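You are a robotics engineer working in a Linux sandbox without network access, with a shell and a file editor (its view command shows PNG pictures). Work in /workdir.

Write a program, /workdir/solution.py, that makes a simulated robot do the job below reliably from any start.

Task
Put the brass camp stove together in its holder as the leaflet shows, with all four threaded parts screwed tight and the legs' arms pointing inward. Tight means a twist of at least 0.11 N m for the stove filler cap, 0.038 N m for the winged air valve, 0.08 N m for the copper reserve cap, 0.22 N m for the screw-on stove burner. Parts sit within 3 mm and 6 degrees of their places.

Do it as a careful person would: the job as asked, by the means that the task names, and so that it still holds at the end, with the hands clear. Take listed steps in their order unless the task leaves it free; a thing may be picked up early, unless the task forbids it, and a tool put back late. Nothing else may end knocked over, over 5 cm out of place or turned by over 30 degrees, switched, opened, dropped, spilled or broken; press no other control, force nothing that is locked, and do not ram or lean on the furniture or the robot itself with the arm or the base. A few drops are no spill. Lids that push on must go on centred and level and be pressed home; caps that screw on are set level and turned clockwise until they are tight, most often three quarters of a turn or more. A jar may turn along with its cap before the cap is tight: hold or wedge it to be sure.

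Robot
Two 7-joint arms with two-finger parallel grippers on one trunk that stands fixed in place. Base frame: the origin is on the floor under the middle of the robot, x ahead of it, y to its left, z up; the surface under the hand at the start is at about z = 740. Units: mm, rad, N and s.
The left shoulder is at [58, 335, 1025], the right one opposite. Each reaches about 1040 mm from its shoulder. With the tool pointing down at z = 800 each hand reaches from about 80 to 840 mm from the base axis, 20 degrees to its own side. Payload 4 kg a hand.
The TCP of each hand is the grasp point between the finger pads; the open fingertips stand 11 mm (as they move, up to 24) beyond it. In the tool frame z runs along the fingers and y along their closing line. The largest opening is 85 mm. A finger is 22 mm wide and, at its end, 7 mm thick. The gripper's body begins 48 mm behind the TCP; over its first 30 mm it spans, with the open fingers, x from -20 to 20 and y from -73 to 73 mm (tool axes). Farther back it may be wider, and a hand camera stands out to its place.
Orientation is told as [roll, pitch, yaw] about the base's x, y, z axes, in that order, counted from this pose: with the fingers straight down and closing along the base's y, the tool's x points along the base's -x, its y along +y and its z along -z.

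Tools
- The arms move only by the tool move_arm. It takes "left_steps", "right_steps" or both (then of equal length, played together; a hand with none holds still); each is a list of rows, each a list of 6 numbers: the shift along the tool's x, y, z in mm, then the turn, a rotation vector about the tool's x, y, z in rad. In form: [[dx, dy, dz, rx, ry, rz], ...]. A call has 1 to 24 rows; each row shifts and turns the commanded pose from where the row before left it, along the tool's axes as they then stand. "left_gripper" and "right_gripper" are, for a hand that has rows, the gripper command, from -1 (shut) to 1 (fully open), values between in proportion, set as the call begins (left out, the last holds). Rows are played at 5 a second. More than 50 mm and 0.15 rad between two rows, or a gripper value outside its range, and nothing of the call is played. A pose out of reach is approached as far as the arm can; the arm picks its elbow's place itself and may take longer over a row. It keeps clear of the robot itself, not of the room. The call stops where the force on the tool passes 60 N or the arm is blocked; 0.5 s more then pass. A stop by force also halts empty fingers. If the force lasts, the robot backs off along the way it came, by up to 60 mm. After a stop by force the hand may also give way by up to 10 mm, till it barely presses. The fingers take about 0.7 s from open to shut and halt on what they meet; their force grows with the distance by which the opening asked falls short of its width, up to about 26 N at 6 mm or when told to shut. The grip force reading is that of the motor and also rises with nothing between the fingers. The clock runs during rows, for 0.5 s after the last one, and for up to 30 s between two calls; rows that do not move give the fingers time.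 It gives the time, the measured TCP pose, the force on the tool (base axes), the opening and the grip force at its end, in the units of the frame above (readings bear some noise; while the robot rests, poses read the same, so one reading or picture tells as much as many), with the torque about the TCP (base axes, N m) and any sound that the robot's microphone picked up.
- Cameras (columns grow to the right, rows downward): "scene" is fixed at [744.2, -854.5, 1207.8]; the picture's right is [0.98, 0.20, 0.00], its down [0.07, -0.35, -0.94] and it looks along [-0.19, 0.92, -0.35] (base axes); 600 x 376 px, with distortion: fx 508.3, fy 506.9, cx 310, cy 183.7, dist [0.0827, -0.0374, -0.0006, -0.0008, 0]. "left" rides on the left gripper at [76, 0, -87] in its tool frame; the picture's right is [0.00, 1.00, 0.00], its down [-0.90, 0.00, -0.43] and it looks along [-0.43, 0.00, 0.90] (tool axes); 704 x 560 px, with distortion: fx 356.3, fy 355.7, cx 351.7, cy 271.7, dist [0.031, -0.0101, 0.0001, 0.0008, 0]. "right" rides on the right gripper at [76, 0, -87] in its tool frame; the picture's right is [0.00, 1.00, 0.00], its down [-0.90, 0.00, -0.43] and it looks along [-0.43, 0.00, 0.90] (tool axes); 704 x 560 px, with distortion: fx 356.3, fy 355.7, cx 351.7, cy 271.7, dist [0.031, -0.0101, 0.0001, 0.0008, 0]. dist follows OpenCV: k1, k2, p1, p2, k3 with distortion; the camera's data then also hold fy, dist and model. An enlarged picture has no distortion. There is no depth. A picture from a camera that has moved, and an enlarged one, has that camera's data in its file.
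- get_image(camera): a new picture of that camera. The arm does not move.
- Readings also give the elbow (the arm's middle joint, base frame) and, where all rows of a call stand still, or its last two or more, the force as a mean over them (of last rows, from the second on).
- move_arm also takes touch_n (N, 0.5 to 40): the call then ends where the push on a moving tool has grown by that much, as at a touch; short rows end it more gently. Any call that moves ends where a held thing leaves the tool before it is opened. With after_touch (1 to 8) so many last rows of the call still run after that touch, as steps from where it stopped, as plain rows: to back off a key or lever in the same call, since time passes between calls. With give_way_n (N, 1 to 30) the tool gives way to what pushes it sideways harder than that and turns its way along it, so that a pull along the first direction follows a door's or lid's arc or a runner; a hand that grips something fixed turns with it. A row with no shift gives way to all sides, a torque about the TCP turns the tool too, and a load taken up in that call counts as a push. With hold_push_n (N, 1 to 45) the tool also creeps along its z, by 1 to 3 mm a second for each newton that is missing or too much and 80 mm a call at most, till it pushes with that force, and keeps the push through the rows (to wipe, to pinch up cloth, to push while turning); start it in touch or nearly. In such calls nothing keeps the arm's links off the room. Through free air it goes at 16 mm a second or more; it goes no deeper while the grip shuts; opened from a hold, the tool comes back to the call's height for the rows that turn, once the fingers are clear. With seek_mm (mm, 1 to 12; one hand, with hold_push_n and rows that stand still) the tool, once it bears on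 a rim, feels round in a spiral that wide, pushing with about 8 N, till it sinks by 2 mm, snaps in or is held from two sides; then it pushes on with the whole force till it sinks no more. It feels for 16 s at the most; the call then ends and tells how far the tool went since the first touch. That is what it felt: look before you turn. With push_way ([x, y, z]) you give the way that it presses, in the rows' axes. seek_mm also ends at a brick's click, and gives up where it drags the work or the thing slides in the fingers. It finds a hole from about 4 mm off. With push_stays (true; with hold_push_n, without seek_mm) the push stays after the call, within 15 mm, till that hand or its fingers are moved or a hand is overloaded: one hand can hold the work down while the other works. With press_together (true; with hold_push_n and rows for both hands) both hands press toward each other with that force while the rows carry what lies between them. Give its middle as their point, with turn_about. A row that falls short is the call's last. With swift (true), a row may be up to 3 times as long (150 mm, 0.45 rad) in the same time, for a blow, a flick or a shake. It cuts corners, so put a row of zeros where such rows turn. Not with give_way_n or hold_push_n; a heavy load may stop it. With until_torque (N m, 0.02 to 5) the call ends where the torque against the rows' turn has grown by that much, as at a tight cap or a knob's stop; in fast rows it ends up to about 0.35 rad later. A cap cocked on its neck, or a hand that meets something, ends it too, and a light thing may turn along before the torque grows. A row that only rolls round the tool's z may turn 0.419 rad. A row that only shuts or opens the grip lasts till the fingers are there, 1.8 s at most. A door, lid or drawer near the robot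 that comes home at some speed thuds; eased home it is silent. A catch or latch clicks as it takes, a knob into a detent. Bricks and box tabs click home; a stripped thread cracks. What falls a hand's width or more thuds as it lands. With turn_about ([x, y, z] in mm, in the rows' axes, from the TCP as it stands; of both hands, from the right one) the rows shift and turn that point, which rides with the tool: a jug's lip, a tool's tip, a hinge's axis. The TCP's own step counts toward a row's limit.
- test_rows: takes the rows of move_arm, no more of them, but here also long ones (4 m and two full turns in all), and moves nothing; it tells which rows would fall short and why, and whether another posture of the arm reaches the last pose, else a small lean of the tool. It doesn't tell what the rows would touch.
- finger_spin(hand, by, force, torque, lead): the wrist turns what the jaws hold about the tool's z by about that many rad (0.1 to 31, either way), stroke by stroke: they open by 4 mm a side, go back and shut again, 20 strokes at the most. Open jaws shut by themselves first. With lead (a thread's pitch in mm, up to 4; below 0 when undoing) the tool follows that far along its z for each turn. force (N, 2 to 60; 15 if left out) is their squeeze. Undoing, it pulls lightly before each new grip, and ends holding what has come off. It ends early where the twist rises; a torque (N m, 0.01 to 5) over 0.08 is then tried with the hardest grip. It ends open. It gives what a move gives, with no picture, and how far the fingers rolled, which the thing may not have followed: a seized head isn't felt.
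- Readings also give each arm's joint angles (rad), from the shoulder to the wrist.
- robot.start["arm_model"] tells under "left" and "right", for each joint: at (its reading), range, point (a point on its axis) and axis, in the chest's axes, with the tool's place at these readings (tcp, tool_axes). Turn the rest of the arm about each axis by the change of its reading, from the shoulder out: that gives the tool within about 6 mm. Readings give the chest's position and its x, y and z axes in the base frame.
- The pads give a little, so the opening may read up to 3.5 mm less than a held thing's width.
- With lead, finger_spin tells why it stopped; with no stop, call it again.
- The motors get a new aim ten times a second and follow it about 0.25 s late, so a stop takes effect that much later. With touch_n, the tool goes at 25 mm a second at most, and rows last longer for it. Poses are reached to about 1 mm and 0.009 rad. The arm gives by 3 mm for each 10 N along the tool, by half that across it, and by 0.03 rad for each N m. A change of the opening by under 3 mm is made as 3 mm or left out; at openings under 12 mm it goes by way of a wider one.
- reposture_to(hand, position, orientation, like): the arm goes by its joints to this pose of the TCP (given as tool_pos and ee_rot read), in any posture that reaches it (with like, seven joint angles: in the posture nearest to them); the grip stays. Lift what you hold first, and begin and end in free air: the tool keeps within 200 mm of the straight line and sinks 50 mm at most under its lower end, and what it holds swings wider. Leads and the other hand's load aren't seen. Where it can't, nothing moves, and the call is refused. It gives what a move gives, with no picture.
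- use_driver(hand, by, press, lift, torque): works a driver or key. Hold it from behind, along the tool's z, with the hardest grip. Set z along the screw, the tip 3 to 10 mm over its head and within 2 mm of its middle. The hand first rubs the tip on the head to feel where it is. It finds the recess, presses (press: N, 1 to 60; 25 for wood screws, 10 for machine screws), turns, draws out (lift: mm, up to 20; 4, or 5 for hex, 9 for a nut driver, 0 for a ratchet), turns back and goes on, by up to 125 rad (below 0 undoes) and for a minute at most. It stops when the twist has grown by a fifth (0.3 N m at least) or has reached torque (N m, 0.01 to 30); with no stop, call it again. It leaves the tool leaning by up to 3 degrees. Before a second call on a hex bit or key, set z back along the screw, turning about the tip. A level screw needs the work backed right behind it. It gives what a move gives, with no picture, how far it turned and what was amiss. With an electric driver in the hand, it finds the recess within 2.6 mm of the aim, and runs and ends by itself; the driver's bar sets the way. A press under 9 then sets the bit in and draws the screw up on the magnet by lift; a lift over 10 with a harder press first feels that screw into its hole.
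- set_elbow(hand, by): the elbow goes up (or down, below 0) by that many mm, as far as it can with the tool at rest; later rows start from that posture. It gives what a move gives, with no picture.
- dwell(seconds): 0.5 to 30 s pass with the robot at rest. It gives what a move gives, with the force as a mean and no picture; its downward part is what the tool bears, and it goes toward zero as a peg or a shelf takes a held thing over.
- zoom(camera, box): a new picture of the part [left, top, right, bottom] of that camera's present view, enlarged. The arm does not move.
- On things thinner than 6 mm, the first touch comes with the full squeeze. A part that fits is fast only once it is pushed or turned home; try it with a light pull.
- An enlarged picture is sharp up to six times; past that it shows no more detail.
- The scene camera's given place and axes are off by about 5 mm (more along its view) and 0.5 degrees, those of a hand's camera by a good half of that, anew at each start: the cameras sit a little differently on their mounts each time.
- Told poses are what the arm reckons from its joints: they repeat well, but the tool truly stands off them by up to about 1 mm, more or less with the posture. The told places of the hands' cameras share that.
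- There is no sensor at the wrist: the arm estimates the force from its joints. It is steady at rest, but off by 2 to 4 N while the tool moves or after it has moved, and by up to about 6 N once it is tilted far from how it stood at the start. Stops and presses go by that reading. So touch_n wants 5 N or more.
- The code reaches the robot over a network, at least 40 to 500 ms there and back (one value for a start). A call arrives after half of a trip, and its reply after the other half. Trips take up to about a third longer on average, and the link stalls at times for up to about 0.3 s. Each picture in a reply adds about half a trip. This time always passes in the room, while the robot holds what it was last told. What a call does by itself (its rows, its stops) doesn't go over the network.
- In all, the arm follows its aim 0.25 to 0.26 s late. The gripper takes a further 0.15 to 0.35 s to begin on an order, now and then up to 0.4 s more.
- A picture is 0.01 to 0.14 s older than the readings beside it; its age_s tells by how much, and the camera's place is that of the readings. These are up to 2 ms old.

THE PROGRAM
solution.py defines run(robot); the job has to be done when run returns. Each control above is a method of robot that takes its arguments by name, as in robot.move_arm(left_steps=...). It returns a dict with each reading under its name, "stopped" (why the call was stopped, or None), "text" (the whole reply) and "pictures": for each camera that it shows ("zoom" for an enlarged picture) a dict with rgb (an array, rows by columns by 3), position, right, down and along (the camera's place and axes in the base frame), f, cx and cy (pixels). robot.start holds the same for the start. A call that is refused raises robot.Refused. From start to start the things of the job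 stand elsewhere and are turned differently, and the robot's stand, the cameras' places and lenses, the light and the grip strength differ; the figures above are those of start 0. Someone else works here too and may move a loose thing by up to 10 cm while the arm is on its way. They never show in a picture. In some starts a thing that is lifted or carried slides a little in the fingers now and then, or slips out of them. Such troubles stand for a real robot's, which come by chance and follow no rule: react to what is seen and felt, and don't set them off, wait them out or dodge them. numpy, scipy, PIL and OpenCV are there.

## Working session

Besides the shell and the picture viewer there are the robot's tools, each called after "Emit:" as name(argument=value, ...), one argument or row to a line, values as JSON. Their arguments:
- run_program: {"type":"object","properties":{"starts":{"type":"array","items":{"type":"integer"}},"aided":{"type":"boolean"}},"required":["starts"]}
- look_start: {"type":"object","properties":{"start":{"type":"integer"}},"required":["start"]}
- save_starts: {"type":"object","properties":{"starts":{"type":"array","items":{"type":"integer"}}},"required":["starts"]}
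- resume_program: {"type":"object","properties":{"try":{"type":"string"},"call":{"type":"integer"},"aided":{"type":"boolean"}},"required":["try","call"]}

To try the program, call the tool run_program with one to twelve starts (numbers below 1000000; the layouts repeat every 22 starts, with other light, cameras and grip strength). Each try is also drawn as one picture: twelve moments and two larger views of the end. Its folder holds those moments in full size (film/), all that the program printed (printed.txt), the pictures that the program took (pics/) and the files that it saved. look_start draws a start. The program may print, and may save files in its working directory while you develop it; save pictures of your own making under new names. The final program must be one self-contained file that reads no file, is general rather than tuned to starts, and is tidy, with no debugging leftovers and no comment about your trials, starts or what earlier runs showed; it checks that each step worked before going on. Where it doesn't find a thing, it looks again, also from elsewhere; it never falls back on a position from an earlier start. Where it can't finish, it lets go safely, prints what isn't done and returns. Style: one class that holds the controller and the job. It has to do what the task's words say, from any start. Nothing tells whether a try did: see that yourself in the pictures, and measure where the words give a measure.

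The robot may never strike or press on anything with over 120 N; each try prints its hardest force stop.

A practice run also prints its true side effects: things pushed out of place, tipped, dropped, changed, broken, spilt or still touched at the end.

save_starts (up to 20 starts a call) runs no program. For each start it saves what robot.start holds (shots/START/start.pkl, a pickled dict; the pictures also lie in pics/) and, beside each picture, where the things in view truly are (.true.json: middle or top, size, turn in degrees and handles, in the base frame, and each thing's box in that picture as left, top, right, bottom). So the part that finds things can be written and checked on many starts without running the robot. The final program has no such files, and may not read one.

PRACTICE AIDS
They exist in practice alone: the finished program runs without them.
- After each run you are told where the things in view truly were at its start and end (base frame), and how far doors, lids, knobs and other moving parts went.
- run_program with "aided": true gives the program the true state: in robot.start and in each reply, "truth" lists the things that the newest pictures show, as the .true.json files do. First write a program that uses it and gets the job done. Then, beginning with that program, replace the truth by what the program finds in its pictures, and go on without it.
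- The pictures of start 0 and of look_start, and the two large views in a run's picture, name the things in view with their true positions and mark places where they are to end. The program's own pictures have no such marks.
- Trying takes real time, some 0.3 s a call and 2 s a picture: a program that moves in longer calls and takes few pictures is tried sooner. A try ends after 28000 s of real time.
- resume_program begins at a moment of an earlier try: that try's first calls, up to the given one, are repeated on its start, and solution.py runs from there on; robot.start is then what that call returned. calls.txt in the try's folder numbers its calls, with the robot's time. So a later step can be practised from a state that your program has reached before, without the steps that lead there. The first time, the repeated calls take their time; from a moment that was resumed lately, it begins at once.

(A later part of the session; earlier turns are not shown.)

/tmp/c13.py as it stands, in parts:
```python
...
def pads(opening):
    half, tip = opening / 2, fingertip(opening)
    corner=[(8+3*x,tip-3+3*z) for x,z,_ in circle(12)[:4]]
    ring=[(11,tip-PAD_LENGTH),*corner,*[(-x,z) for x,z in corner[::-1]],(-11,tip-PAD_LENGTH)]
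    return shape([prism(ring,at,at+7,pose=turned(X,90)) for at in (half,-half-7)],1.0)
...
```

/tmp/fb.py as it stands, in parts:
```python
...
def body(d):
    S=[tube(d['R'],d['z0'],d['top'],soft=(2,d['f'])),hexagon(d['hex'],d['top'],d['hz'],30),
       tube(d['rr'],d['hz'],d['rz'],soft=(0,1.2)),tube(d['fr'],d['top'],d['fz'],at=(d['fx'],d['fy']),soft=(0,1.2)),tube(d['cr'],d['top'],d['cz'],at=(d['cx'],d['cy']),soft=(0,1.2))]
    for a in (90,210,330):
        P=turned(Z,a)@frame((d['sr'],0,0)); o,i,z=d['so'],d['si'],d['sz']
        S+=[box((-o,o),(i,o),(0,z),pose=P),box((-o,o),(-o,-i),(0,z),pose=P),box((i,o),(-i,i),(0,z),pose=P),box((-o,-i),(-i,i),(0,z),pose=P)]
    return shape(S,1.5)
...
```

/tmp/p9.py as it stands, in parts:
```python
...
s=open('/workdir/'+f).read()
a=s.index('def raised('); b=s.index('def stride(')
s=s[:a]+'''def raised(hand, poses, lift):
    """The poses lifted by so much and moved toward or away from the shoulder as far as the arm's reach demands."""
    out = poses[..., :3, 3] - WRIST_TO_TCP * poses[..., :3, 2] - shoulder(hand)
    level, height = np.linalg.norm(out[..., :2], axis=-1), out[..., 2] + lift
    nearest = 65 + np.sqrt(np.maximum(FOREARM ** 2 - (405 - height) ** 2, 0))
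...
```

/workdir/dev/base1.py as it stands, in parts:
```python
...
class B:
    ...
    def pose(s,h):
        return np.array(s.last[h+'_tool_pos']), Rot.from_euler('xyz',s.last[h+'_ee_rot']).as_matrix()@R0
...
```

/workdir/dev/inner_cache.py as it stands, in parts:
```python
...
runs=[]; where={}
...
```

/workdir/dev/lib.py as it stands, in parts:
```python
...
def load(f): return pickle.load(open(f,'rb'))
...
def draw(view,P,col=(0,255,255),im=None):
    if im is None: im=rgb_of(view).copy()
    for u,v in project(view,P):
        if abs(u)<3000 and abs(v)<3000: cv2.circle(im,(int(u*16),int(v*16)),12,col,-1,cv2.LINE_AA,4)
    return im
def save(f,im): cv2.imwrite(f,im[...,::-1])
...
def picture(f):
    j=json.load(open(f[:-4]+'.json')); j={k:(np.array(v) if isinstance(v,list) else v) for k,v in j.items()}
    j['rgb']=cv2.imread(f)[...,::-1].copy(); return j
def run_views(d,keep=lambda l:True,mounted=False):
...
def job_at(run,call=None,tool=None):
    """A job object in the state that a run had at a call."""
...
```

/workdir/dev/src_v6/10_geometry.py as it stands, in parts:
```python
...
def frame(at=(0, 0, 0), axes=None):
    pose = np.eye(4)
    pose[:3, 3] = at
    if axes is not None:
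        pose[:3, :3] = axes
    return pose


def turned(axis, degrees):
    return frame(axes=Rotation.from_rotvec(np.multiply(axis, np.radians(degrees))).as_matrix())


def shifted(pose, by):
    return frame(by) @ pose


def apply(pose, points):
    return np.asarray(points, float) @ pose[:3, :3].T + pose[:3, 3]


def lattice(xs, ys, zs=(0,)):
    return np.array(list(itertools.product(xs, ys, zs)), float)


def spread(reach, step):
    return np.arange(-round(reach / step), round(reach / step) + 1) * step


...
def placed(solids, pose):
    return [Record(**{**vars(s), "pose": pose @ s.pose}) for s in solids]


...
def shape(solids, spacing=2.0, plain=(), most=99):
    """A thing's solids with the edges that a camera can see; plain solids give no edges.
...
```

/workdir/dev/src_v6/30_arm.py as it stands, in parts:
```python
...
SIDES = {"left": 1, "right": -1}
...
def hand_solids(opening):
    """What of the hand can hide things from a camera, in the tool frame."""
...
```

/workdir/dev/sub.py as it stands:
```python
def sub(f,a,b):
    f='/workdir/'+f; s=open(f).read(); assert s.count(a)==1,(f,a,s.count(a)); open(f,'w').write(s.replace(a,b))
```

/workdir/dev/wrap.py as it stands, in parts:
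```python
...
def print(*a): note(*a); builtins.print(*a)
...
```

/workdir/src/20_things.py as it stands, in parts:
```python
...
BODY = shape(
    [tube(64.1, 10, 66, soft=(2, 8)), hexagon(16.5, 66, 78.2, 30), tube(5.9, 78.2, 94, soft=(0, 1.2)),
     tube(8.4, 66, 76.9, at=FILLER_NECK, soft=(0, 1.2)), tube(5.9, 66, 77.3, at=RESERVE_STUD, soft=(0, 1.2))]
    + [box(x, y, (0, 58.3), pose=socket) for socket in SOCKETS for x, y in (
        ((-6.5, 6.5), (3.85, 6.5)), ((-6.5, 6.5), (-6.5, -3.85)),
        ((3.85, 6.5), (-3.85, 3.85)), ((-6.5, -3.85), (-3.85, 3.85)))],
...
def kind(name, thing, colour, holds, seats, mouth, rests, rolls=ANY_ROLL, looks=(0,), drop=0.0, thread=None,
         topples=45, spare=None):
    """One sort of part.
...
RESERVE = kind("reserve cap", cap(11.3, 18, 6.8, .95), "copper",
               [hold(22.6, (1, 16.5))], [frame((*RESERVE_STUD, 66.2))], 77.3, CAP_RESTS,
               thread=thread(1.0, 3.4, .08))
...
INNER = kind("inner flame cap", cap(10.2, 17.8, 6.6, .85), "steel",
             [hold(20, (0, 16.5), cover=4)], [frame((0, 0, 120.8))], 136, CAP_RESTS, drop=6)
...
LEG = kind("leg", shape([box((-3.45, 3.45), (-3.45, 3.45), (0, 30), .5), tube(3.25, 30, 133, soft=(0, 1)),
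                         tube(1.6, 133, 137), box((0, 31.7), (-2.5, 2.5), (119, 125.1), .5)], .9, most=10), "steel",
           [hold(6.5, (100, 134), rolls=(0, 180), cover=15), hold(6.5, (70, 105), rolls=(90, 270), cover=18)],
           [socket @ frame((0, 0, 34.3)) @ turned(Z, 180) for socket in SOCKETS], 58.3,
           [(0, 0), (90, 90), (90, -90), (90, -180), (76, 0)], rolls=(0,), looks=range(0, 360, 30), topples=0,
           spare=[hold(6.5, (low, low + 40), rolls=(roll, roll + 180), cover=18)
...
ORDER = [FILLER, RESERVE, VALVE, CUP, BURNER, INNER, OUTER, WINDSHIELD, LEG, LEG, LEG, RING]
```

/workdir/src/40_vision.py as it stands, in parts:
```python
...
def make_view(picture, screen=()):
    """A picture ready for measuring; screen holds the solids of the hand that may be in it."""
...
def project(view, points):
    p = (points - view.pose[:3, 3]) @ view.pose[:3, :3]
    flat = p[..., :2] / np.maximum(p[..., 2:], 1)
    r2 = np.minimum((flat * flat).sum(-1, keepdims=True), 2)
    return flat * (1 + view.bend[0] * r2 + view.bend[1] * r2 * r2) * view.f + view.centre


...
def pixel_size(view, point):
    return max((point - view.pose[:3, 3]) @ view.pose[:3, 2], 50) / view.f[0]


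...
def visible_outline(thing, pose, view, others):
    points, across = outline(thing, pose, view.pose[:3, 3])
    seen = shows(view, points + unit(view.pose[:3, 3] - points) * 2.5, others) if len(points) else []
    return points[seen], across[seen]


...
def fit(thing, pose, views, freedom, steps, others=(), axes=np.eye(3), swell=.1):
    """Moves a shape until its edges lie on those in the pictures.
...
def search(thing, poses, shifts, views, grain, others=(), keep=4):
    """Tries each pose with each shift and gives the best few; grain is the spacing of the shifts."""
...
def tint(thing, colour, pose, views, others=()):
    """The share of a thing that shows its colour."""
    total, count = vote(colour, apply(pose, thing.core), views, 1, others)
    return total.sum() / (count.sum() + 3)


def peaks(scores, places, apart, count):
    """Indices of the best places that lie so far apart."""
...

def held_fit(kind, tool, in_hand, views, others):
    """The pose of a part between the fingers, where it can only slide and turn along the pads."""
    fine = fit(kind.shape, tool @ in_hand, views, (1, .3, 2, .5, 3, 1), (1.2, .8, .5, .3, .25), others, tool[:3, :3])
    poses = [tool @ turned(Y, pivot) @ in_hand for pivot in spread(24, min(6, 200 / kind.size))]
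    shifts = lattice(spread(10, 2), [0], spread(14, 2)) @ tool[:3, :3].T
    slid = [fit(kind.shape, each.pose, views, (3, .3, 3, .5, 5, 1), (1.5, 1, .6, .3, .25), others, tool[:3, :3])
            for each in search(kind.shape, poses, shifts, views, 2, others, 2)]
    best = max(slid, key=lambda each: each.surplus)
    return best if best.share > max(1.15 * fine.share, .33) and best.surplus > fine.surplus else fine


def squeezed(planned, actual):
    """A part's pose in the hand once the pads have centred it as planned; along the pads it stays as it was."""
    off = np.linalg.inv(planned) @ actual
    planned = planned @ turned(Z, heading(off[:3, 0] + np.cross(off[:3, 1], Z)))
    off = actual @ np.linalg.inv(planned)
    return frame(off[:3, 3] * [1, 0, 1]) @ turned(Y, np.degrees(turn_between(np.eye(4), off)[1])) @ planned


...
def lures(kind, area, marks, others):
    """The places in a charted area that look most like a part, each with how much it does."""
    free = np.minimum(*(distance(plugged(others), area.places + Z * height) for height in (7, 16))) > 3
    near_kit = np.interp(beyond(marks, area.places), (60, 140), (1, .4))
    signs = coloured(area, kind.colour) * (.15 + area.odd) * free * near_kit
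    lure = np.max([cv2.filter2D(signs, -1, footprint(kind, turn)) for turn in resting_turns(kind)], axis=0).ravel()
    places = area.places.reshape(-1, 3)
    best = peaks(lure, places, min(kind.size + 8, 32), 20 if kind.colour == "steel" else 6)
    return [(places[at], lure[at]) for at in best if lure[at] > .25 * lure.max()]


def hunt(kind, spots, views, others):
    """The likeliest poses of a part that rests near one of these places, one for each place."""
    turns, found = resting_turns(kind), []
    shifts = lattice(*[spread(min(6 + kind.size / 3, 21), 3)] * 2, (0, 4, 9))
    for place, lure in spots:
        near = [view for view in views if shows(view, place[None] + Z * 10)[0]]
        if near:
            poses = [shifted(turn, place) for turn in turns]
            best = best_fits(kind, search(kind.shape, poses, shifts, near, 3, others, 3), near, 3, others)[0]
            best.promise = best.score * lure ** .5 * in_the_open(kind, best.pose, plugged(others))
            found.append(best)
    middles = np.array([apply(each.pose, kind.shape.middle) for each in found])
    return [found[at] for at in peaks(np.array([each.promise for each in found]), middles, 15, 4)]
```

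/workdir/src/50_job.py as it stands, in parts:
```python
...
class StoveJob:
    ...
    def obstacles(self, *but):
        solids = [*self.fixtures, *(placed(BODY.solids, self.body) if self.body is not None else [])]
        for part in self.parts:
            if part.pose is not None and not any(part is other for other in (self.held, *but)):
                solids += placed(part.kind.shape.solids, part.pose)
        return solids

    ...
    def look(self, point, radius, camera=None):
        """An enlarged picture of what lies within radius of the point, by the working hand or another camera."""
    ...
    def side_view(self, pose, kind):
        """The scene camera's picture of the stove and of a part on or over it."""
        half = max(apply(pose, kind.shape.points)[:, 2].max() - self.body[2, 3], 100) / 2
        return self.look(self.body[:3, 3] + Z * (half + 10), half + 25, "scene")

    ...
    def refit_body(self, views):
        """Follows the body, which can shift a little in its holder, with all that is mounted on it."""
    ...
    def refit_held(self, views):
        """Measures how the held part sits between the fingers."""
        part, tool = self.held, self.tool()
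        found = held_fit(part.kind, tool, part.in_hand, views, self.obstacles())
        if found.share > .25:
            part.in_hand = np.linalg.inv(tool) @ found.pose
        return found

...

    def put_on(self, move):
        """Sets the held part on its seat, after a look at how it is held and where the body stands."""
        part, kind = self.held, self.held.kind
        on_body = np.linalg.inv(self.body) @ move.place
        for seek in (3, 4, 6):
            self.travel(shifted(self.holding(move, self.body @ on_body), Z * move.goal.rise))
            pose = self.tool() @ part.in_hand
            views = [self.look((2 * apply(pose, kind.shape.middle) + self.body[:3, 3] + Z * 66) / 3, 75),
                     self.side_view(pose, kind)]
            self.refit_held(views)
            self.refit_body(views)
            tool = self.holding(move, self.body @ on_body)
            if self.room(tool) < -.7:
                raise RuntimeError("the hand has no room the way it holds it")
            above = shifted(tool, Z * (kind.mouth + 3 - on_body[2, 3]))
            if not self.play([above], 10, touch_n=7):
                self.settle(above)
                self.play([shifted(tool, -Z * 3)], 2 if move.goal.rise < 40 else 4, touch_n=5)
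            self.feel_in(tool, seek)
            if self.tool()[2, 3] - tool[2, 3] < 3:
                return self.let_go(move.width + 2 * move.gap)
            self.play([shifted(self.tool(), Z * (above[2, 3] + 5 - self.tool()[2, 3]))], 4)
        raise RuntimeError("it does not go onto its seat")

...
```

```bash
cd /workdir && export OMP_NUM_THREADS=1 OPENBLAS_NUM_THREADS=1; cat >> dev/lib.py <<'E'
def clean_views(run,twin,calls,opening):
    """Views of a run without logging, corrected with the calibration of a logged run of the same start."""
    d='/workdir/runs/'+run; job=job_at(twin); L=load(f'/workdir/runs/{twin}/log.pkl'); told={}
    for l in L: told.setdefault(l['camera'],l['mount'])
    zc=[int(l.split()[0]) for l in open(d+'/calls.txt') if l.split()[-1]=='zoom']
    F=sorted(glob.glob(d+'/pics/*_zoom.png'),key=lambda f:int(f.split('/')[-1].split('_')[0])); out={}; tool=None
    lens={h:make_view(picture(f'{d}/pics/000_{h}.png')) for h in SIDES}
    for c,f in zip(zc,F):
        if c in calls:
            p=picture(f); v=make_view(p); cam='scene' if p['position'][1]<-700 else calls[c]; v.camera=cam
            if cam!='scene':
                full=[x for x in L if x['camera']==cam and x['tag']=='over'][0]; G=run_views(f'/workdir/runs/{twin}',lambda l:l['call']==[x for x in L if x['camera']==cam][1]['call'])[0]
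                tool=shifted(v.pose@np.linalg.inv(told[cam]),job.offsets[cam]); v.pose=tool@job.mounts[cam]
            else: v.pose=job.mounts['scene']
            v.tool=tool; v.white=job.whites[cam]; v.screen=placed(hand_solids(opening),tool); out[c]=v
    return job,out
E
cat > /tmp/h116.py <<'E'
exec(open('/workdir/dev/lib.py').read())
job,V=clean_views('039_start116','040_start116',{c:'left' for c in (248,251,254,264,265,277,278,290,291)},23)
job=job_at('040_start116',260); part=job.parts[1]; kind=RESERVE; print(job.hand,job.body[:3,3],part.pose[:3,3],kind.mouth,kind.seats[0][:3,3],vars(kind.thread),kind.drop if hasattr(kind,'drop') else '')
others=job.obstacles(part); seat=job.body@part.seat; ims=[]
for c in (254,264,277,290): T=V[c].tool; print(c,T[:3,3],'z axis',T[:3,2],'y',T[:3,1])
for c in (264,277):
    T=V[c].tool; vs=[V[c],V[c+1]]
    start=frame(T[:3,3]+T[:3,2]*20)
    S=search(kind.shape,[start@turned(X,a)@turned(Y,b) for a in spread(12,6) for b in spread(12,6)],lattice(*[spread(14,1.5)]*3),vs,1.5,others,5)
    F=sorted([fit(kind.shape,s.pose,vs,(3,3,3,5,5,1),(1.2,.8,.5,.3,.25),others) for s in S],key=lambda f:-f.surplus)
    for f in F[:3]: print(c,'rel seat',(f.pose-seat)[:3,3],'axis',f.pose[:3,2],'in hand',(np.linalg.inv(T)@f.pose)[:3,3],(np.linalg.inv(T)@f.pose)[:3,2],round(f.share,2),f.count)
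    for v in vs:
        im=draw(v,visible_outline(kind.shape,F[0].pose,v,others)[0]); draw(v,visible_outline(BODY,job.body,v,[])[0],(255,0,255),im)
        u,w=project(v,apply(F[0].pose,kind.shape.middle)[None])[0].astype(int); r=int(36/pixel_size(v,T[:3,3])); ims.append(np.pad(im,((r,r),(r,r),(0,0)))[w:w+2*r,u:u+2*r])
save('/tmp/a.png',np.hstack([cv2.resize(i,(440,440)) for i in ims]))
E
python3 /tmp/h116.py; grep -A12 "== reserve cap" runs/040_start116/log.txt | sed -n 14,26p | cut -c1-170; sed -n '/^def seat_goal/,/^def rack/p' src/35_grasp.py; grep -n -A3 "^RESERVE" src/20_things.py
```

```text
left [600.81  91.75 749.  ] [726.87  28.51 753.21] 77.3 [-39.   22.5  66.2] {'pitch': 1.0, 'run': 3.4, 'tight': 0.08} 0.0
254 [721.4   30.96 823.12] z axis [ 0.08 -0.03 -1.  ] y [-0.38 -0.92 -0.01]
264 [587.21 134.87 862.46] z axis [ 0.09  0.03 -1.  ] y [ 0.28 -0.96 -0.  ]
277 [583.16 134.05 862.21] z axis [ 0.15  0.04 -0.99] y [ 0.28 -0.96  0.01]
290 [581.96 136.33 863.41] z axis [ 0.26  0.06 -0.96] y [ 0.24 -0.97  0.  ]
264 rel seat [-9.49 -1.59 30.51] axis [0.18 0.04 0.98] in hand [-8.89 -0.89 16.  ] [ 0.27  0.01 -0.96] 0.31 162
264 rel seat [-11.72  -2.87  26.16] axis [0.06 0.04 1.  ] in hand [-11.77  -0.27  20.11] [ 0.16 -0.02 -0.99] 0.32 188
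264 rel seat [-13.03  -3.5   24.7 ] axis [0.07 0.05 1.  ] in hand [-13.34  -0.03  21.43] [ 0.17 -0.03 -0.98] 0.29 193
277 rel seat [-9.19 -3.84 41.01] axis [-0.25  0.03  0.97] in hand [-4.51  1.63  5.37] [-0.07 -0.09 -0.99] 0.42 147
277 rel seat [-10.53  -4.25  40.32] axis [-0.11  0.08  0.99] in hand [-6.    1.65  5.83] [ 0.08 -0.1  -0.99] 0.39 145
277 rel seat [-10.21  -3.98  40.37] axis [-0.12  0.07  0.99] in hand [-5.62  1.47  5.83] [ 0.06 -0.09 -0.99] 0.39 150
--
 234   448 == reserve cap real 502
 240   456  found l [727.2  28.6 752.2] tilt 0.7 moved 1 [2, 0.67, 0.72, 0.91]
 240   456  plan l seat 0 cost 21 w 23 gap 6 lean 6/5 tip [-0.6 -0.   1.8] 1s
 248   467  reach: part moved [-0.2  0.  -0. ] err [ 0.2  0.3 -0.4]
 250   470  picked 22.8
 254   475  held [-0.2 -0.1  0. ] [-0.1 -0.5 -0. ] 0.84 226
 254   475  body [-0. -0.  0.] -0.1 0.61 731
 259   481    touch=5 [589.4 137.1 844.5] F [-0.2  0.   1.1] Mz 0.29 gap 22.8 r7 the force on the tool ch
 259   481  let go at [-39.1  22.8  69.8]
 261   484 == reserve cap real 532
 268   491  body [-0.1  0.  -0. ] -0.0 0.62 715
 268   491  found l [589.3 135.2 819. ] tilt 0.5 misfit [0.2 3.8 0.5 0. ] [2, 0.75, 0.81, 0.79]
def seat_goal(kind, seat):
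    """The poses in which a part may be let go on its seat."""
    lifts = [kind.thread.run] if kind.thread else np.unique(np.linspace(0, kind.drop, 4))
    rolls = ANY_ROLL if kind.thread else kind.rolls
    return Record(poses=np.array([seat @ frame((0, 0, lift)) @ turned(Z, roll) for lift in lifts for roll in rolls]),
                  costs=np.repeat(lifts, len(rolls)) / 2, rise=kind.mouth - kind.seats[0][2, 3] + 10 - lifts[0],
                  holds=kind.holds, lean=35 if kind.topples else 95, per_tilt=1.5, final=True)


def rack_goal(hole):
94:RESERVE = kind("reserve cap", cap(11.3, 18, 6.8, .95), "copper",
95-               [hold(22.6, (1, 16.5))], [frame((*RESERVE_STUD, 66.2))], 77.3, CAP_RESTS,
96-               thread=thread(1.0, 3.4, .08))
97-VALVE = kind("air valve", shape([tube(6.4, 0, 9.8, 3), box((-12.3, 12.3), (-2.1, 2.1), (8.8, 20.5), 1.7)], .9), "brass",
```

View /tmp/a.png

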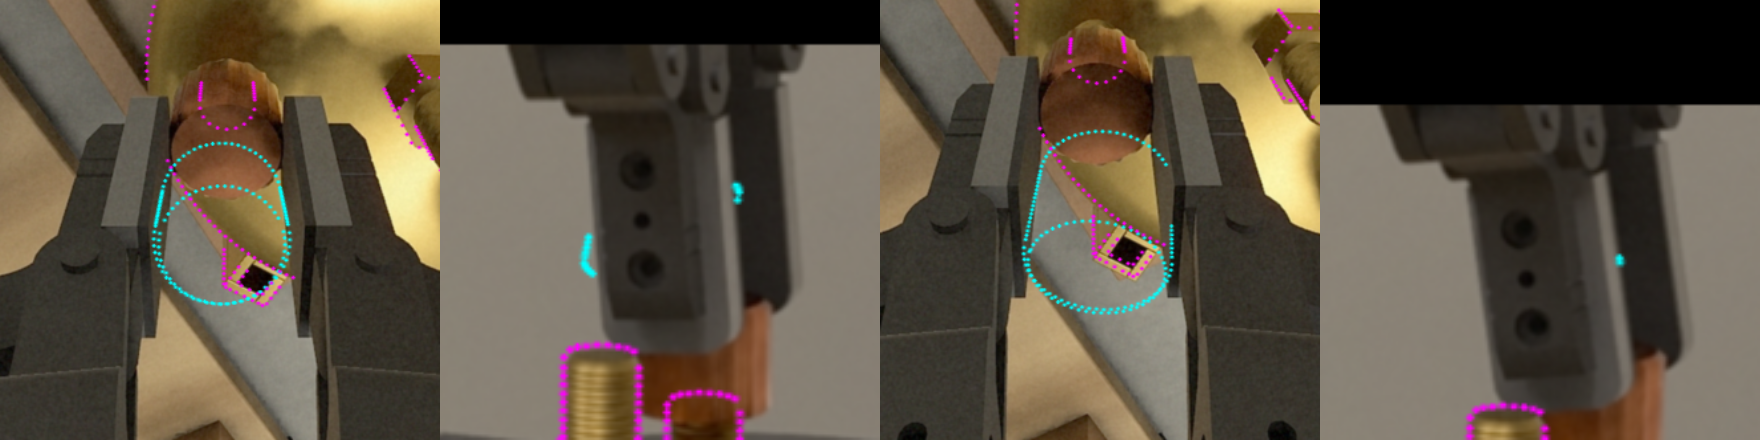

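```bash
cd /workdir && export OMP_NUM_THREADS=1 OPENBLAS_NUM_THREADS=1; cat > /tmp/h116.py <<'E'
exec(open('/workdir/dev/lib.py').read())
job,V=clean_views('039_start116','040_start116',{c:'left' for c in (248,251,254,264,265,277,278,290,291)},23)
job=job_at('040_start116',260); part=job.parts[1]; kind=RESERVE
others=job.obstacles(part); seat=job.body@part.seat; ims=[]
H=[l for l in load('/workdir/runs/040_start116/log.pkl') if l['held'] and l['held'][0]=='reserve cap'][0]['held'][1]; print('nominal',H[:3,3],H[:3,2])
def show(tag,T,f): h=np.linalg.inv(T)@f.pose; print(tag,'in hand',h[:3,3],h[:3,2],'rel seat',(f.pose-seat)[:3,3],'share',round(f.share,2),f.count,'surplus',round(f.surplus),'tint',round(tint(kind.shape,kind.colour,f.pose,vs,others),2))
for c in (264,277):
    T=V[c].tool; vs=[V[c],V[c+1]]; tool=T; in_hand=H; views=vs
    fine = fit(kind.shape, tool @ in_hand, views, (1, .3, 2, .5, 3, 1), (1.2, .8, .5, .3, .25), others, tool[:3, :3]); show(f'{c} fine',T,fine)
    poses = [tool @ turned(Y, pivot) @ in_hand for pivot in spread(24, min(6, 200 / kind.size))]
    shifts = lattice(spread(10, 2), [0], spread(14, 2)) @ tool[:3, :3].T
    for each in search(kind.shape, poses, shifts, views, 2, others, 9):
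        f=fit(kind.shape, each.pose, views, (3, .3, 3, .5, 5, 1), (1.5, 1, .6, .3, .25), others, tool[:3, :3]); show(f'  raw {each.share:.2f} at {(np.linalg.inv(T)@each.pose)[:3,3]}',T,f)
    f=fit(kind.shape,shifted(T@H,-Z*11),views,(3, .3, 3, .5, 5, 1), (1.5, 1, .6, .3, .25), others, tool[:3, :3]); show('  from 11 down',T,f)
    for v in vs:
        im=draw(v,visible_outline(kind.shape,f.pose,v,others)[0]); draw(v,visible_outline(kind.shape,fine.pose,v,others)[0],(255,0,255),im)
        u,w=project(v,apply(f.pose,kind.shape.middle)[None])[0].astype(int); r=int(30/pixel_size(v,T[:3,3])); ims.append(np.pad(im,((r,r),(r,r),(0,0)))[w:w+2*r,u:u+2*r])
save('/tmp/a.png',np.hstack([cv2.resize(i,(400,400)) for i in ims]))
E
python3 /tmp/h116.py | cut -c1-190
```

```text
nominal [-0.76  0.   25.62] [ 0.09  0.   -1.  ]
264 fine in hand [ 1.16  0.45 25.73] [ 0.18  0.   -0.98] rel seat [ 1.34  0.17 21.75] share 0.35 206 surplus -11 tint 0.6
  raw 0.44 at [-13.43  -0.    21.41] in hand [-8.79 -0.6  19.74] [ 0.24  0.   -0.97] rel seat [-8.99 -1.74 26.8 ] share 0.29 165 surplus -19 tint 0.35
  raw 0.43 at [-9.12 -0.   13.1 ] in hand [-11.74  -0.27  16.28] [ 0.4  -0.   -0.92] rel seat [-12.03  -2.96  29.98] share 0.28 168 surplus -20 tint 0.17
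  raw 0.43 at [-10.76   0.    19.62] in hand [-6.5  -0.69 17.48] [ 0.05  0.   -1.  ] rel seat [-7.02 -1.09 29.26] share 0.36 170 surplus -8 tint 0.26
  raw 0.41 at [-12.64  -0.    18.14] in hand [-8.64 -0.75 14.22] [ 0.41 -0.   -0.91] rel seat [-9.37 -1.7  32.31] share 0.29 175 surplus -20 tint 0.24
  raw 0.41 at [-14.07  -0.    18.91] in hand [-8.5  -0.51 14.23] [ 0.42  0.   -0.91] rel seat [-9.17 -1.89 32.31] share 0.26 176 surplus -24 tint 0.27
  raw 0.38 at [-8.08 -0.   17.56] in hand [-6.45 -0.68 17.38] [ 0.05  0.   -1.  ] rel seat [-6.98 -1.07 29.37] share 0.35 168 surplus -8 tint 0.26
  raw 0.36 at [-5.42 -0.   15.22] in hand [-5.11 -0.67 16.46] [-0.16  0.   -0.99] rel seat [-5.77 -0.74 30.4 ] share 0.36 156 surplus -6 tint 0.17
  raw 0.30 at [-2.8   0.   10.61] in hand [-4.66 -0.65 15.86] [-0.16  0.   -0.99] rel seat [-5.39 -0.66 31.04] share 0.33 159 surplus -11 tint 0.17
  raw 0.29 at [-0.27 -0.    9.72] in hand [-1.9   0.98 13.69] [-0.51 -0.02 -0.86] rel seat [-2.49 -1.51 33.45] share 0.35 142 surplus -7 tint 0.14
  from 11 down in hand [-2.41 -0.01 37.73] [ 0.08 -0.   -1.  ] rel seat [-1.15 -0.05  9.47] share 0.76 209 surplus 76 tint 0.89
277 fine in hand [ 2.05  0.47 24.58] [ 0.14  0.01 -0.99] rel seat [-0.34 -0.18 23.07] share 0.35 205 surplus -10 tint 0.58
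  raw 0.43 at [-11.43  -0.    13.41] in hand [-7.22 -0.86 11.72] [ 0.04 -0.   -1.  ] rel seat [-11.48  -1.95  34.3 ] share 0.41 146 surplus 1 tint 0.12
  raw 0.43 at [-10.76  -0.    15.62] in hand [-12.09  -0.12  16.39] [ 0.05 -0.01 -1.  ] rel seat [-15.18  -3.82  28.92] share 0.29 191 surplus -22 tint 0.08
  raw 0.42 at [-9.12 -0.    9.1 ] in hand [-11.25  -0.69  12.53] [ 0.42 -0.01 -0.91] rel seat [-15.13  -3.18  32.86] share 0.32 164 surplus -14 tint 0.14
  raw 0.41 at [-12.07   0.    14.91] in hand [-9.14 -0.77 12.48] [ 0.26 -0.   -0.96] rel seat [-13.15  -2.53  33.25] share 0.36 165 surplus -6 tint 0.14
  raw 0.40 at [-8.64 -0.   10.14] in hand [-7.95 -0.78 11.14] [ 0.28 -0.   -0.96] rel seat [-12.24  -2.25  34.76] share 0.33 162 surplus -11 tint 0.15
  raw 0.40 at [-8.08 -0.   13.56] in hand [-5.9 -0.7 12.4] [-0.03 -0.   -1.  ] rel seat [-10.08  -1.71  33.84] share 0.38 165 surplus -3 tint 0.15
  raw 0.37 at [-5.42 -0.   11.22] in hand [-5.38 -0.87 12.64] [-0.07 -0.   -1.  ] rel seat [-9.59 -1.4  33.68] share 0.37 157 surplus -5 tint 0.17
  raw 0.35 at [-2.8  -0.   10.61] in hand [-5.22 -0.91 13.11] [-0.1   0.   -0.99] rel seat [-9.38 -1.3  33.24] share 0.42 135 surplus 2 tint 0.17
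  raw 0.31 at [-0.27 -0.    9.72] in hand [-4.82 -0.77 11.88] [-0.17  0.   -0.98] rel seat [-9.15 -1.37 34.52] share 0.31 157 surplus -14 tint 0.1
  from 11 down in hand [-3.24 -0.04 35.88] [ 0.17  0.   -0.99] rel seat [-3.76 -0.71 11.08] share 0.74 206 surplus 71 tint 0.84
```

View /tmp/a.png

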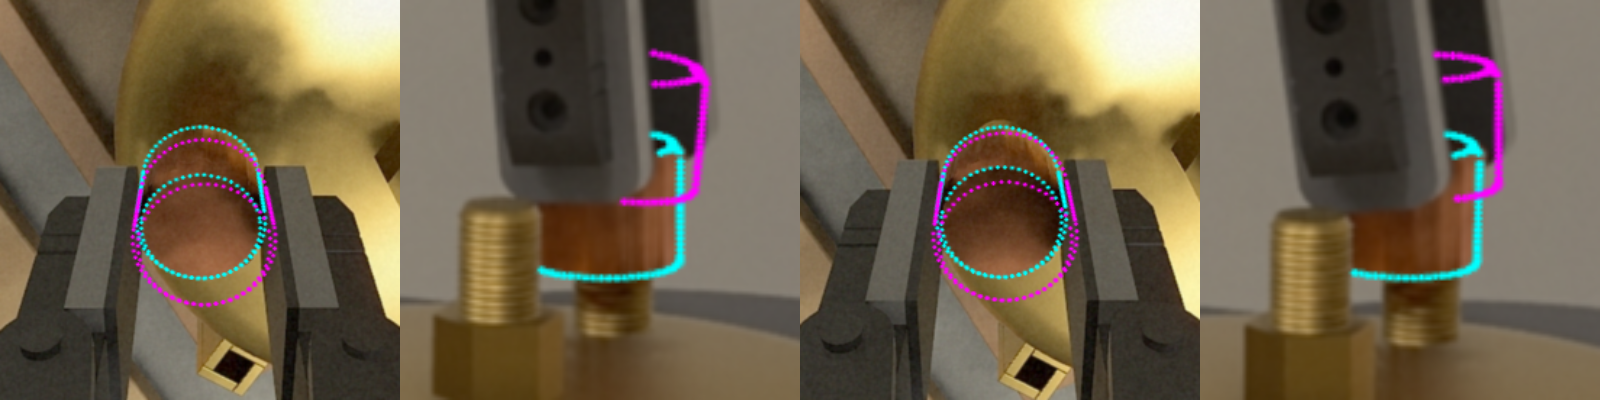

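```bash
cd /workdir && export OMP_NUM_THREADS=1 OPENBLAS_NUM_THREADS=1
python3 - <<'E'
exec(open('dev/sub.py').read())
s=open('src/40_vision.py').read(); a=s.index('def held_fit'); b=s.index('def squeezed')
open('dev/old_held.py','w').write(s[a:b].replace('def held_fit','def old_held_fit'))
new='''def held_fit(kind, tool, in_hand, views, others):
    """The pose of a part between the fingers, where it can only slide and turn along the pads."""
    axes = tool[:3, :3]
    fine = fit(kind.shape, tool @ in_hand, views, (1, .3, 2, .5, 3, 1), (1.2, .8, .5, .3, .25), others, axes)
    poses = [tool @ turned(Y, pivot) @ in_hand for pivot in spread(24, min(6, 200 / kind.size))]
    found = [each for x, z in itertools.product((-8, 0, 8), range(-9, 22, 6)) for each in search(
        kind.shape, [shifted(pose, axes @ (x, 0, z)) for pose in poses],
        lattice(spread(4, 2), [0], spread(2, 2)) @ axes.T, views, 2, others, 1)]
    slid = [fit(kind.shape, each.pose, views, (3, .3, 3, .5, 5, 1), (1.5, 1, .6, .3, .25), others, axes)
            for each in found]
    best = max(slid, key=lambda each: each.surplus)
    return best if best.share > max(1.15 * fine.share, .33) and best.surplus > fine.surplus else fine


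'''
open('src/40_vision.py','w').write(s[:a]+new+s[b:])
E
cat > /tmp/h124.py <<'E'
exec(open('/workdir/dev/lib.py').read()); exec(open('/workdir/dev/old_held.py').read())
def show(tag,T,f,seat,t0): h=np.linalg.inv(T)@f.pose; print(tag,'in hand',h[:3,3],h[:3,2],'rel seat',(f.pose-seat)[:3,3],'share',round(f.share,2),f.count,'surplus',round(f.surplus),f'{time.time()-t0:.1f}s')
job,V=clean_views('039_start116','040_start116',{c:'left' for c in (264,265,277,278)},23)
job=job_at('040_start116',260); part=job.parts[1]
H=[l for l in load('/workdir/runs/040_start116/log.pkl') if l['held'] and l['held'][0]=='reserve cap'][0]['held'][1]
for c in (264,277): t0=time.time(); show(c,V[c].tool,held_fit(RESERVE,V[c].tool,H,[V[c],V[c+1]],job.obstacles(part)),job.body@part.seat,t0)
job,V=clean_views('039_start124','040_start124',{c:'right' for c in (917,918,930,931,943,944,1003,1004,1012,1013,1021,1022,1075,1076,1084,1085,1093,1094)},6)
for p,k in zip(job.parts[:10],ORDER): p.pose=job.body@p.seat
L=[l for l in load('/workdir/runs/038_start14/log.pkl') if l['held'] and l['held'][0]=='leg']; H=L[-1]['held'][1]; print(L[-1]['hand'],H[:3,3],H[:3,2])
seats=[job.body@s for s in LEG.seats]; seat=min(seats,key=lambda s:s[1,3]); others=placed(BODY.solids,job.body)+[s for p in job.parts[:8] for s in placed(p.kind.shape.solids,p.pose)]
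print('mouth',LEG.mouth,LEG.seats[0][2,3]); ims=[]
for c in (917,930,943):
    T=V[c].tool; vs=[V[c],V[c+1]]; print('nominal rel seat',(T@H-seat)[:3,3],T[:3,2])
    for fn in (old_held_fit,held_fit): t0=time.time(); f=fn(LEG,T,H,vs,others); show(c,T,f,seat,t0)
E
python3 /tmp/h124.py | cut -c1-170; cat /tmp/tiles.log | tail -3; pgrep -f inner_tiles
```

```text
264 in hand [-2.38 -0.02 37.74] [ 0.08 -0.   -1.  ] rel seat [-1.12 -0.03  9.46] share 0.76 208 surplus 76 0.8s
277 in hand [-3.21 -0.04 35.89] [ 0.17  0.   -0.99] rel seat [-3.74 -0.7  11.06] share 0.75 206 surplus 71 0.8s
right [ -0.49   0.   124.25] [ 0. -0. -1.]
mouth 58.3 34.3
nominal rel seat [ 0.04 -0.68 34.05] [ 0. -0. -1.]
917 in hand [ -1.63   0.23 123.3 ] [ 0.02 -0.   -1.  ] rel seat [ 0.55 -1.71 35.  ] share 0.54 250 surplus 36 0.4s
917 in hand [ -1.63   0.23 123.3 ] [ 0.02 -0.   -1.  ] rel seat [ 0.55 -1.71 35.  ] share 0.54 250 surplus 36 2.8s
nominal rel seat [-1.28  2.18 32.66] [-0.02  0.03 -1.  ]
930 in hand [  2.18   0.23 125.93] [-0.03  0.   -1.  ] rel seat [-1.81  4.86 31.05] share 0.55 246 surplus 38 0.3s
930 in hand [ -1.82   0.61 142.65] [ 0.05 -0.01 -1.  ] rel seat [-0.64  1.55 14.22] share 0.64 246 surplus 59 2.7s
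nominal rel seat [-1.44 -2.18 32.46] [-0.01 -0.02 -1.  ]
943 in hand [ -0.85   0.71 123.99] [ 0.02 -0.01 -1.  ] rel seat [-0.65 -2.32 32.71] share 0.48 243 surplus 18 0.3s
943 in hand [  2.74   0.73 141.95] [ 0.01 -0.01 -1.  ] rel seat [-1.78  0.76 14.7 ] share 0.67 254 surplus 69 2.6s
031_start44 17 90 12 22
031_start47 17 90 12 22
031_start46 17 90 11 22
14428
14430
```

```bash
cd /workdir && export OMP_NUM_THREADS=1 OPENBLAS_NUM_THREADS=1; cat > dev/reg_held.py <<'E'
"""reg_held.py HALF: in-hand fits of all logged runs, from the logged belief and from a belief that is off as after a slide"""
exec(open('/workdir/dev/lib.py').read())
KIND={k.name:k for k in ORDER}; OUT=[]; rng=np.random.default_rng(int(sys.argv[1]))
def candidates(kind,tool,in_hand,views,others):
    axes = tool[:3, :3]
    fine = fit(kind.shape, tool @ in_hand, views, (1, .3, 2, .5, 3, 1), (1.2, .8, .5, .3, .25), others, axes)
    poses = [tool @ turned(Y, pivot) @ in_hand for pivot in spread(24, min(6, 200 / kind.size))]
    found = [each for x, z in itertools.product((-8, 0, 8), range(-9, 22, 6)) for each in search(
        kind.shape, [shifted(pose, axes @ (x, 0, z)) for pose in poses],
        lattice(spread(4, 2), [0], spread(2, 2)) @ axes.T, views, 2, others, 1)]
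    F=[fine]+[fit(kind.shape, each.pose, views, (3, .3, 3, .5, 5, 1), (1.5, 1, .6, .3, .25), others, axes) for each in found]
    return [dict(pose=np.linalg.inv(tool)@f.pose,share=f.share,count=f.count,surplus=f.surplus,tint=tint(kind.shape,kind.colour,f.pose,views,others)) for f in F]
runs=[f.split('/')[3] for f in sorted(glob.glob('/workdir/runs/0[34]*_start*/log.pkl')) if f.split('/')[3][:3] in ('031','038','040')]
for run in runs[int(sys.argv[1])::2]:
    job=job_at(run); L=load(f'/workdir/runs/{run}/log.pkl')
    for c in [l['call'] for l in L if l['held'] and l['camera']!='scene']:
        vs=run_views('/workdir/runs/'+run,lambda l:l['held'] and l['call'] in (c,c+1),True); l=vs[0].log; kind=KIND[l['held'][0]]
        others=[*job.fixtures,*placed(BODY.solids,l['body'])]
        mine=min((i for i,k in enumerate(ORDER) if k is kind and l['parts'][i] is not None),key=lambda i:(l['parts'][i][2,3]>775 and kind is LEG,i))
        others+=[s for i,(k,p) in enumerate(zip(ORDER,l['parts'])) if p is not None and i!=mine for s in placed(k.shape.solids,p)]
        H=l['held'][1]; A=candidates(kind,l['tool'],H,vs,others)
        slide=rng.uniform(5,19); off=frame(l['tool'][2,:3]*[1,0,1]*slide)@turned(Y,rng.uniform(-4,4))
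        B=candidates(kind,l['tool'],off@A[0]['pose'],vs,others)
        OUT.append(dict(run=run,call=c,kind=kind.name,views=len(vs),belief=H,A=A,B=B,slide=slide))
    pickle.dump(OUT,open(f'/tmp/held{sys.argv[1]}.pkl','wb'))
E
while pgrep -f inner_tiles >/dev/null; do sleep 5; done
(python3 dev/reg_held.py 0 & python3 dev/reg_held.py 1; wait) > /tmp/held.log 2>&1 &
cat > /tmp/tr.py <<'E'
import pickle,numpy as np
R={**pickle.load(open('/tmp/tiles0.pkl','rb')),**pickle.load(open('/tmp/tiles1.pkl','rb'))}
runs=sorted(R,key=lambda r:int(r.split('start')[1])%22)
def rank(rows,key):
    rows=sorted(rows,key=key,reverse=True); seen=[]
    for r in rows:
        if r['true'] and r['score']>.25: return len(seen)+1
        if all(np.linalg.norm(r['mid']-s)>15 for s in seen): seen.append(r['mid'])
    return 99
print('layout  ',' '.join(f"{int(r.split('start')[1])%22:2d}" for r in runs))
for k,key in {'lure':lambda r:r['lure'],'raw':lambda r:r['raw'],'score':lambda r:r['score']*r['open'],'now':lambda r:r['score']*r['lure']**.5*r['open'],
  'l^.25':lambda r:r['score']*r['lure']**.25*r['open'],'rest':lambda r:r['score']*r['lure']**.25*r['open']*(1 if abs(r['low'])<3 else .8)*(1 if min(abs(r['tilt']-t) for t in (0,90,180))<12 else .8)}.items():
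    print(f'{k:8s}',' '.join(f'{rank(R[r],key):2d}' for r in runs))
print('true sc ',' '.join(f"{100*max([x['score'] for x in R[r] if x['true']],default=0):2.0f}" for r in runs))
print('false sc',' '.join(f"{100*max([x['score'] for x in R[r] if not x['true']],default=0):2.0f}" for r in runs))
E
python3 /tmp/tr.py
```

```text
layout    0  0  0  1  1  1  2  2  2  3  3  4  4  4  5  5  6  6  6  6  7  7  8  8  8  9  9  9 10 10 10 11 11 12 12 13 13 13 14 14 14 14 15 16 17 17 18 19
lure      8 12 16  1  1  1  7  3  3  6 11  5  8  4  2  3 12 12 10  7 16 20  1  3  1 10 10 12  2  4  1 11 14  3  2  9 14  5 27 24 22 24  1  1  4  7  1  1
raw       2  1  2  1  2  1  1  1  1  1  1  7  4 11  1  1  6  3  3  4  1  1  2  3  2  1  1  1  4  2  2  6  3  1  1  3  3  3 13  8  6 15  1  2  1  1  3  2
score     1  1  2  2  2  3  2  1  4  8 11  1  1  1  4 12  3  3  1  1  1  1  2  1  1  1  1  1  3  2  4  1  1  1  1  1  1  2  1  1  1  7  1  1  1  1  1  2
now       1  1  1  1  1  1  1  1  1  5 10  1  1  1  1  6  1  1  1  1  1  1  1  1  1  1  1  1  1  1  3  1  1  1  1  1  1  1  1  1  2  5  1  1  1  1  1  1
l^.25     1  1  2  2  2  3  1  1  3  5 11  1  1  1  2  7  2  2  1  1  1  1  2  1  1  1  1  1  2  1  3  1  1  1  1  1  1  1  1  1  2  8  1  1  1  1  1  1
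rest      1  1  1  1  1  1  1  1  1  9  7  1  1  1  1  3  1  1  1  1  1  1  1  1  1  1  1  1  1  1  2  1  1  1  1  1  1  1  1  1  2 19  1  1  1  1  1  1
true sc  59 62 59 49 51 51 61 59 43 34 35 49 50 50 59 61 60 64 50 62 47 47 66 54 67 62 51 49 47 48 43 55 63 44 42 68 67 61 48 52 46 35 57 52 49 57 66 60
false sc 46 61 65 63 57 68 64 44 48 47 62 40 45 38 64 75 73 71 48 42 53 42 73 50 59 47 36 40 52 53 64 41 41 53 44 59 64 62 44 39 45 44 42 46 40 37 47 64
```

```bash
cd /workdir && grep -n "rise" src/*.py | cut -c1-150; python3 - <<'E'
exec(open('dev/sub.py').read())
sub('src/40_vision.py','''    best = peaks(lure, places, min(kind.size + 8, 32), 20 if kind.colour == "steel" else 6)
''','''    best = peaks(lure, places, min(kind.size + 8, 32), 45 if kind is INNER else 20 if kind.colour == "steel" else 6)
''')
sub('src/40_vision.py','middles, 15, 4)]','middles, 15, 10)]')
sub('src/35_grasp.py','rise=kind.mouth - kind.seats[0][2, 3] + 10 - lifts[0]','rise=kind.mouth - kind.seats[0][2, 3] + 22 - lifts[0]')
sub('src/50_job.py','''    def put_on(self, move):
        """Sets the held part on its seat, after a look at how it is held and where the body stands."""
''','''    def line_up(self):
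        """Looks from above and from the side at how the part is held and where the body stands."""
        kind, pose = self.held.kind, self.tool() @ self.held.in_hand
        views = [self.look((2 * apply(pose, kind.shape.middle) + self.body[:3, 3] + Z * 66) / 3, 75),
                 self.side_view(pose, kind)]
        self.refit_held(views)
        self.refit_body(views)

    def caught(self):
        """Tells whether the held part is in its socket or on its thread, where a pull would lift the stove."""
        if not self.held.kind.thread and self.held.kind is not LEG:
            return False
        self.line_up()
        return (self.tool() @ self.held.in_hand - self.body)[2, 3] < self.held.kind.mouth - 2.5

    def put_on(self, move):
        """Sets the held part on its seat, with another try if it stays on the rim."""
''')
sub('src/50_job.py','''        part, kind = self.held, self.held.kind
        on_body = np.linalg.inv(self.body) @ move.place
''','''        kind, on_body = self.held.kind, np.linalg.inv(self.body) @ move.place
''')
sub('src/50_job.py','''            pose = self.tool() @ part.in_hand
            views = [self.look((2 * apply(pose, kind.shape.middle) + self.body[:3, 3] + Z * 66) / 3, 75),
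                     self.side_view(pose, kind)]
            self.refit_held(views)
            self.refit_body(views)
            tool = self.holding''','''            self.line_up()
            tool = self.holding''')
sub('src/50_job.py','2 if move.goal.rise < 40 else 4','2 if move.goal.rise < 52 else 4')
sub('src/50_job.py','if self.tool()[2, 3] - tool[2, 3] < 3:\n','if self.tool()[2, 3] - tool[2, 3] < 3 or self.caught():\n')
E
sleep 420; cat /tmp/held.log; pgrep -f reg_held; python3 -c "
import pickle
print([len(pickle.load(open(f'/tmp/held{i}.pkl','rb'))) for i in (0,1)])"
```

```text
src/30_arm.py:151:    """The best way along a line of tool poses that rises above it where there is more room, or None.
src/35_grasp.py:42:def approach_slack(hand, tools, rise):
src/35_grasp.py:44:    return np.min([posture(hand, poses).slack for poses in (tools, tools @ BACK, shifted(tools, Z * rise))], axis=0)
src/35_grasp.py:54:    slack = approach_slack(arm.hand, poses, site.rise)
src/35_grasp.py:70:    index, balls = np.flatnonzero(approach_slack(hand, poses, site.rise) > .02), open_balls(width, gap)
src/35_grasp.py:71:    stages = (poses, .7), (poses @ BACK, 5), (shifted(poses, Z * site.rise), 2), (shifted(poses, Z * 4), 1.2)
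src/35_grasp.py:85:    pick = Record(poses=np.array([pose @ turned(Z, roll) for roll in kind.rolls]), costs=arm.extra, rise=30, lean=65)
src/35_grasp.py:126:                  costs=np.repeat(lifts, len(rolls)) / 2, rise=kind.mouth - kind.seats[0][2, 3] + 10 - lifts[0],
src/35_grasp.py:132:    return Record(poses=np.array([hole @ turned(Z, roll) for roll in ANY_ROLL]), costs=0, rise=30,
src/35_grasp.py:145:    site = Record(poses=bases, costs=-(lean / 28) ** 3, rise=30, lean=90)
src/35_grasp.py:184:    return Record(poses=poses, costs=costs, rise=25, holds=kind.holds + kind.spare, lean=75, per_tilt=0.0, final=False)
src/40_vision.py:76:    rise = np.maximum(b - np.minimum(slope[:, :-4], slope[:, 4:]), 0) * ((b >= a) & (b > c))
src/40_vision.py:78:    return offsets, rise ** 2 / (rise ** 2 + .06 ** 2), step
src/50_job.py:456:            self.travel(shifted(self.holding(move, self.body @ on_body), Z * move.goal.rise))
src/50_job.py:468:                self.play([shifted(tool, -Z * 3)], 2 if move.goal.rise < 40 else 4, touch_n=5)
[204, 170]
```

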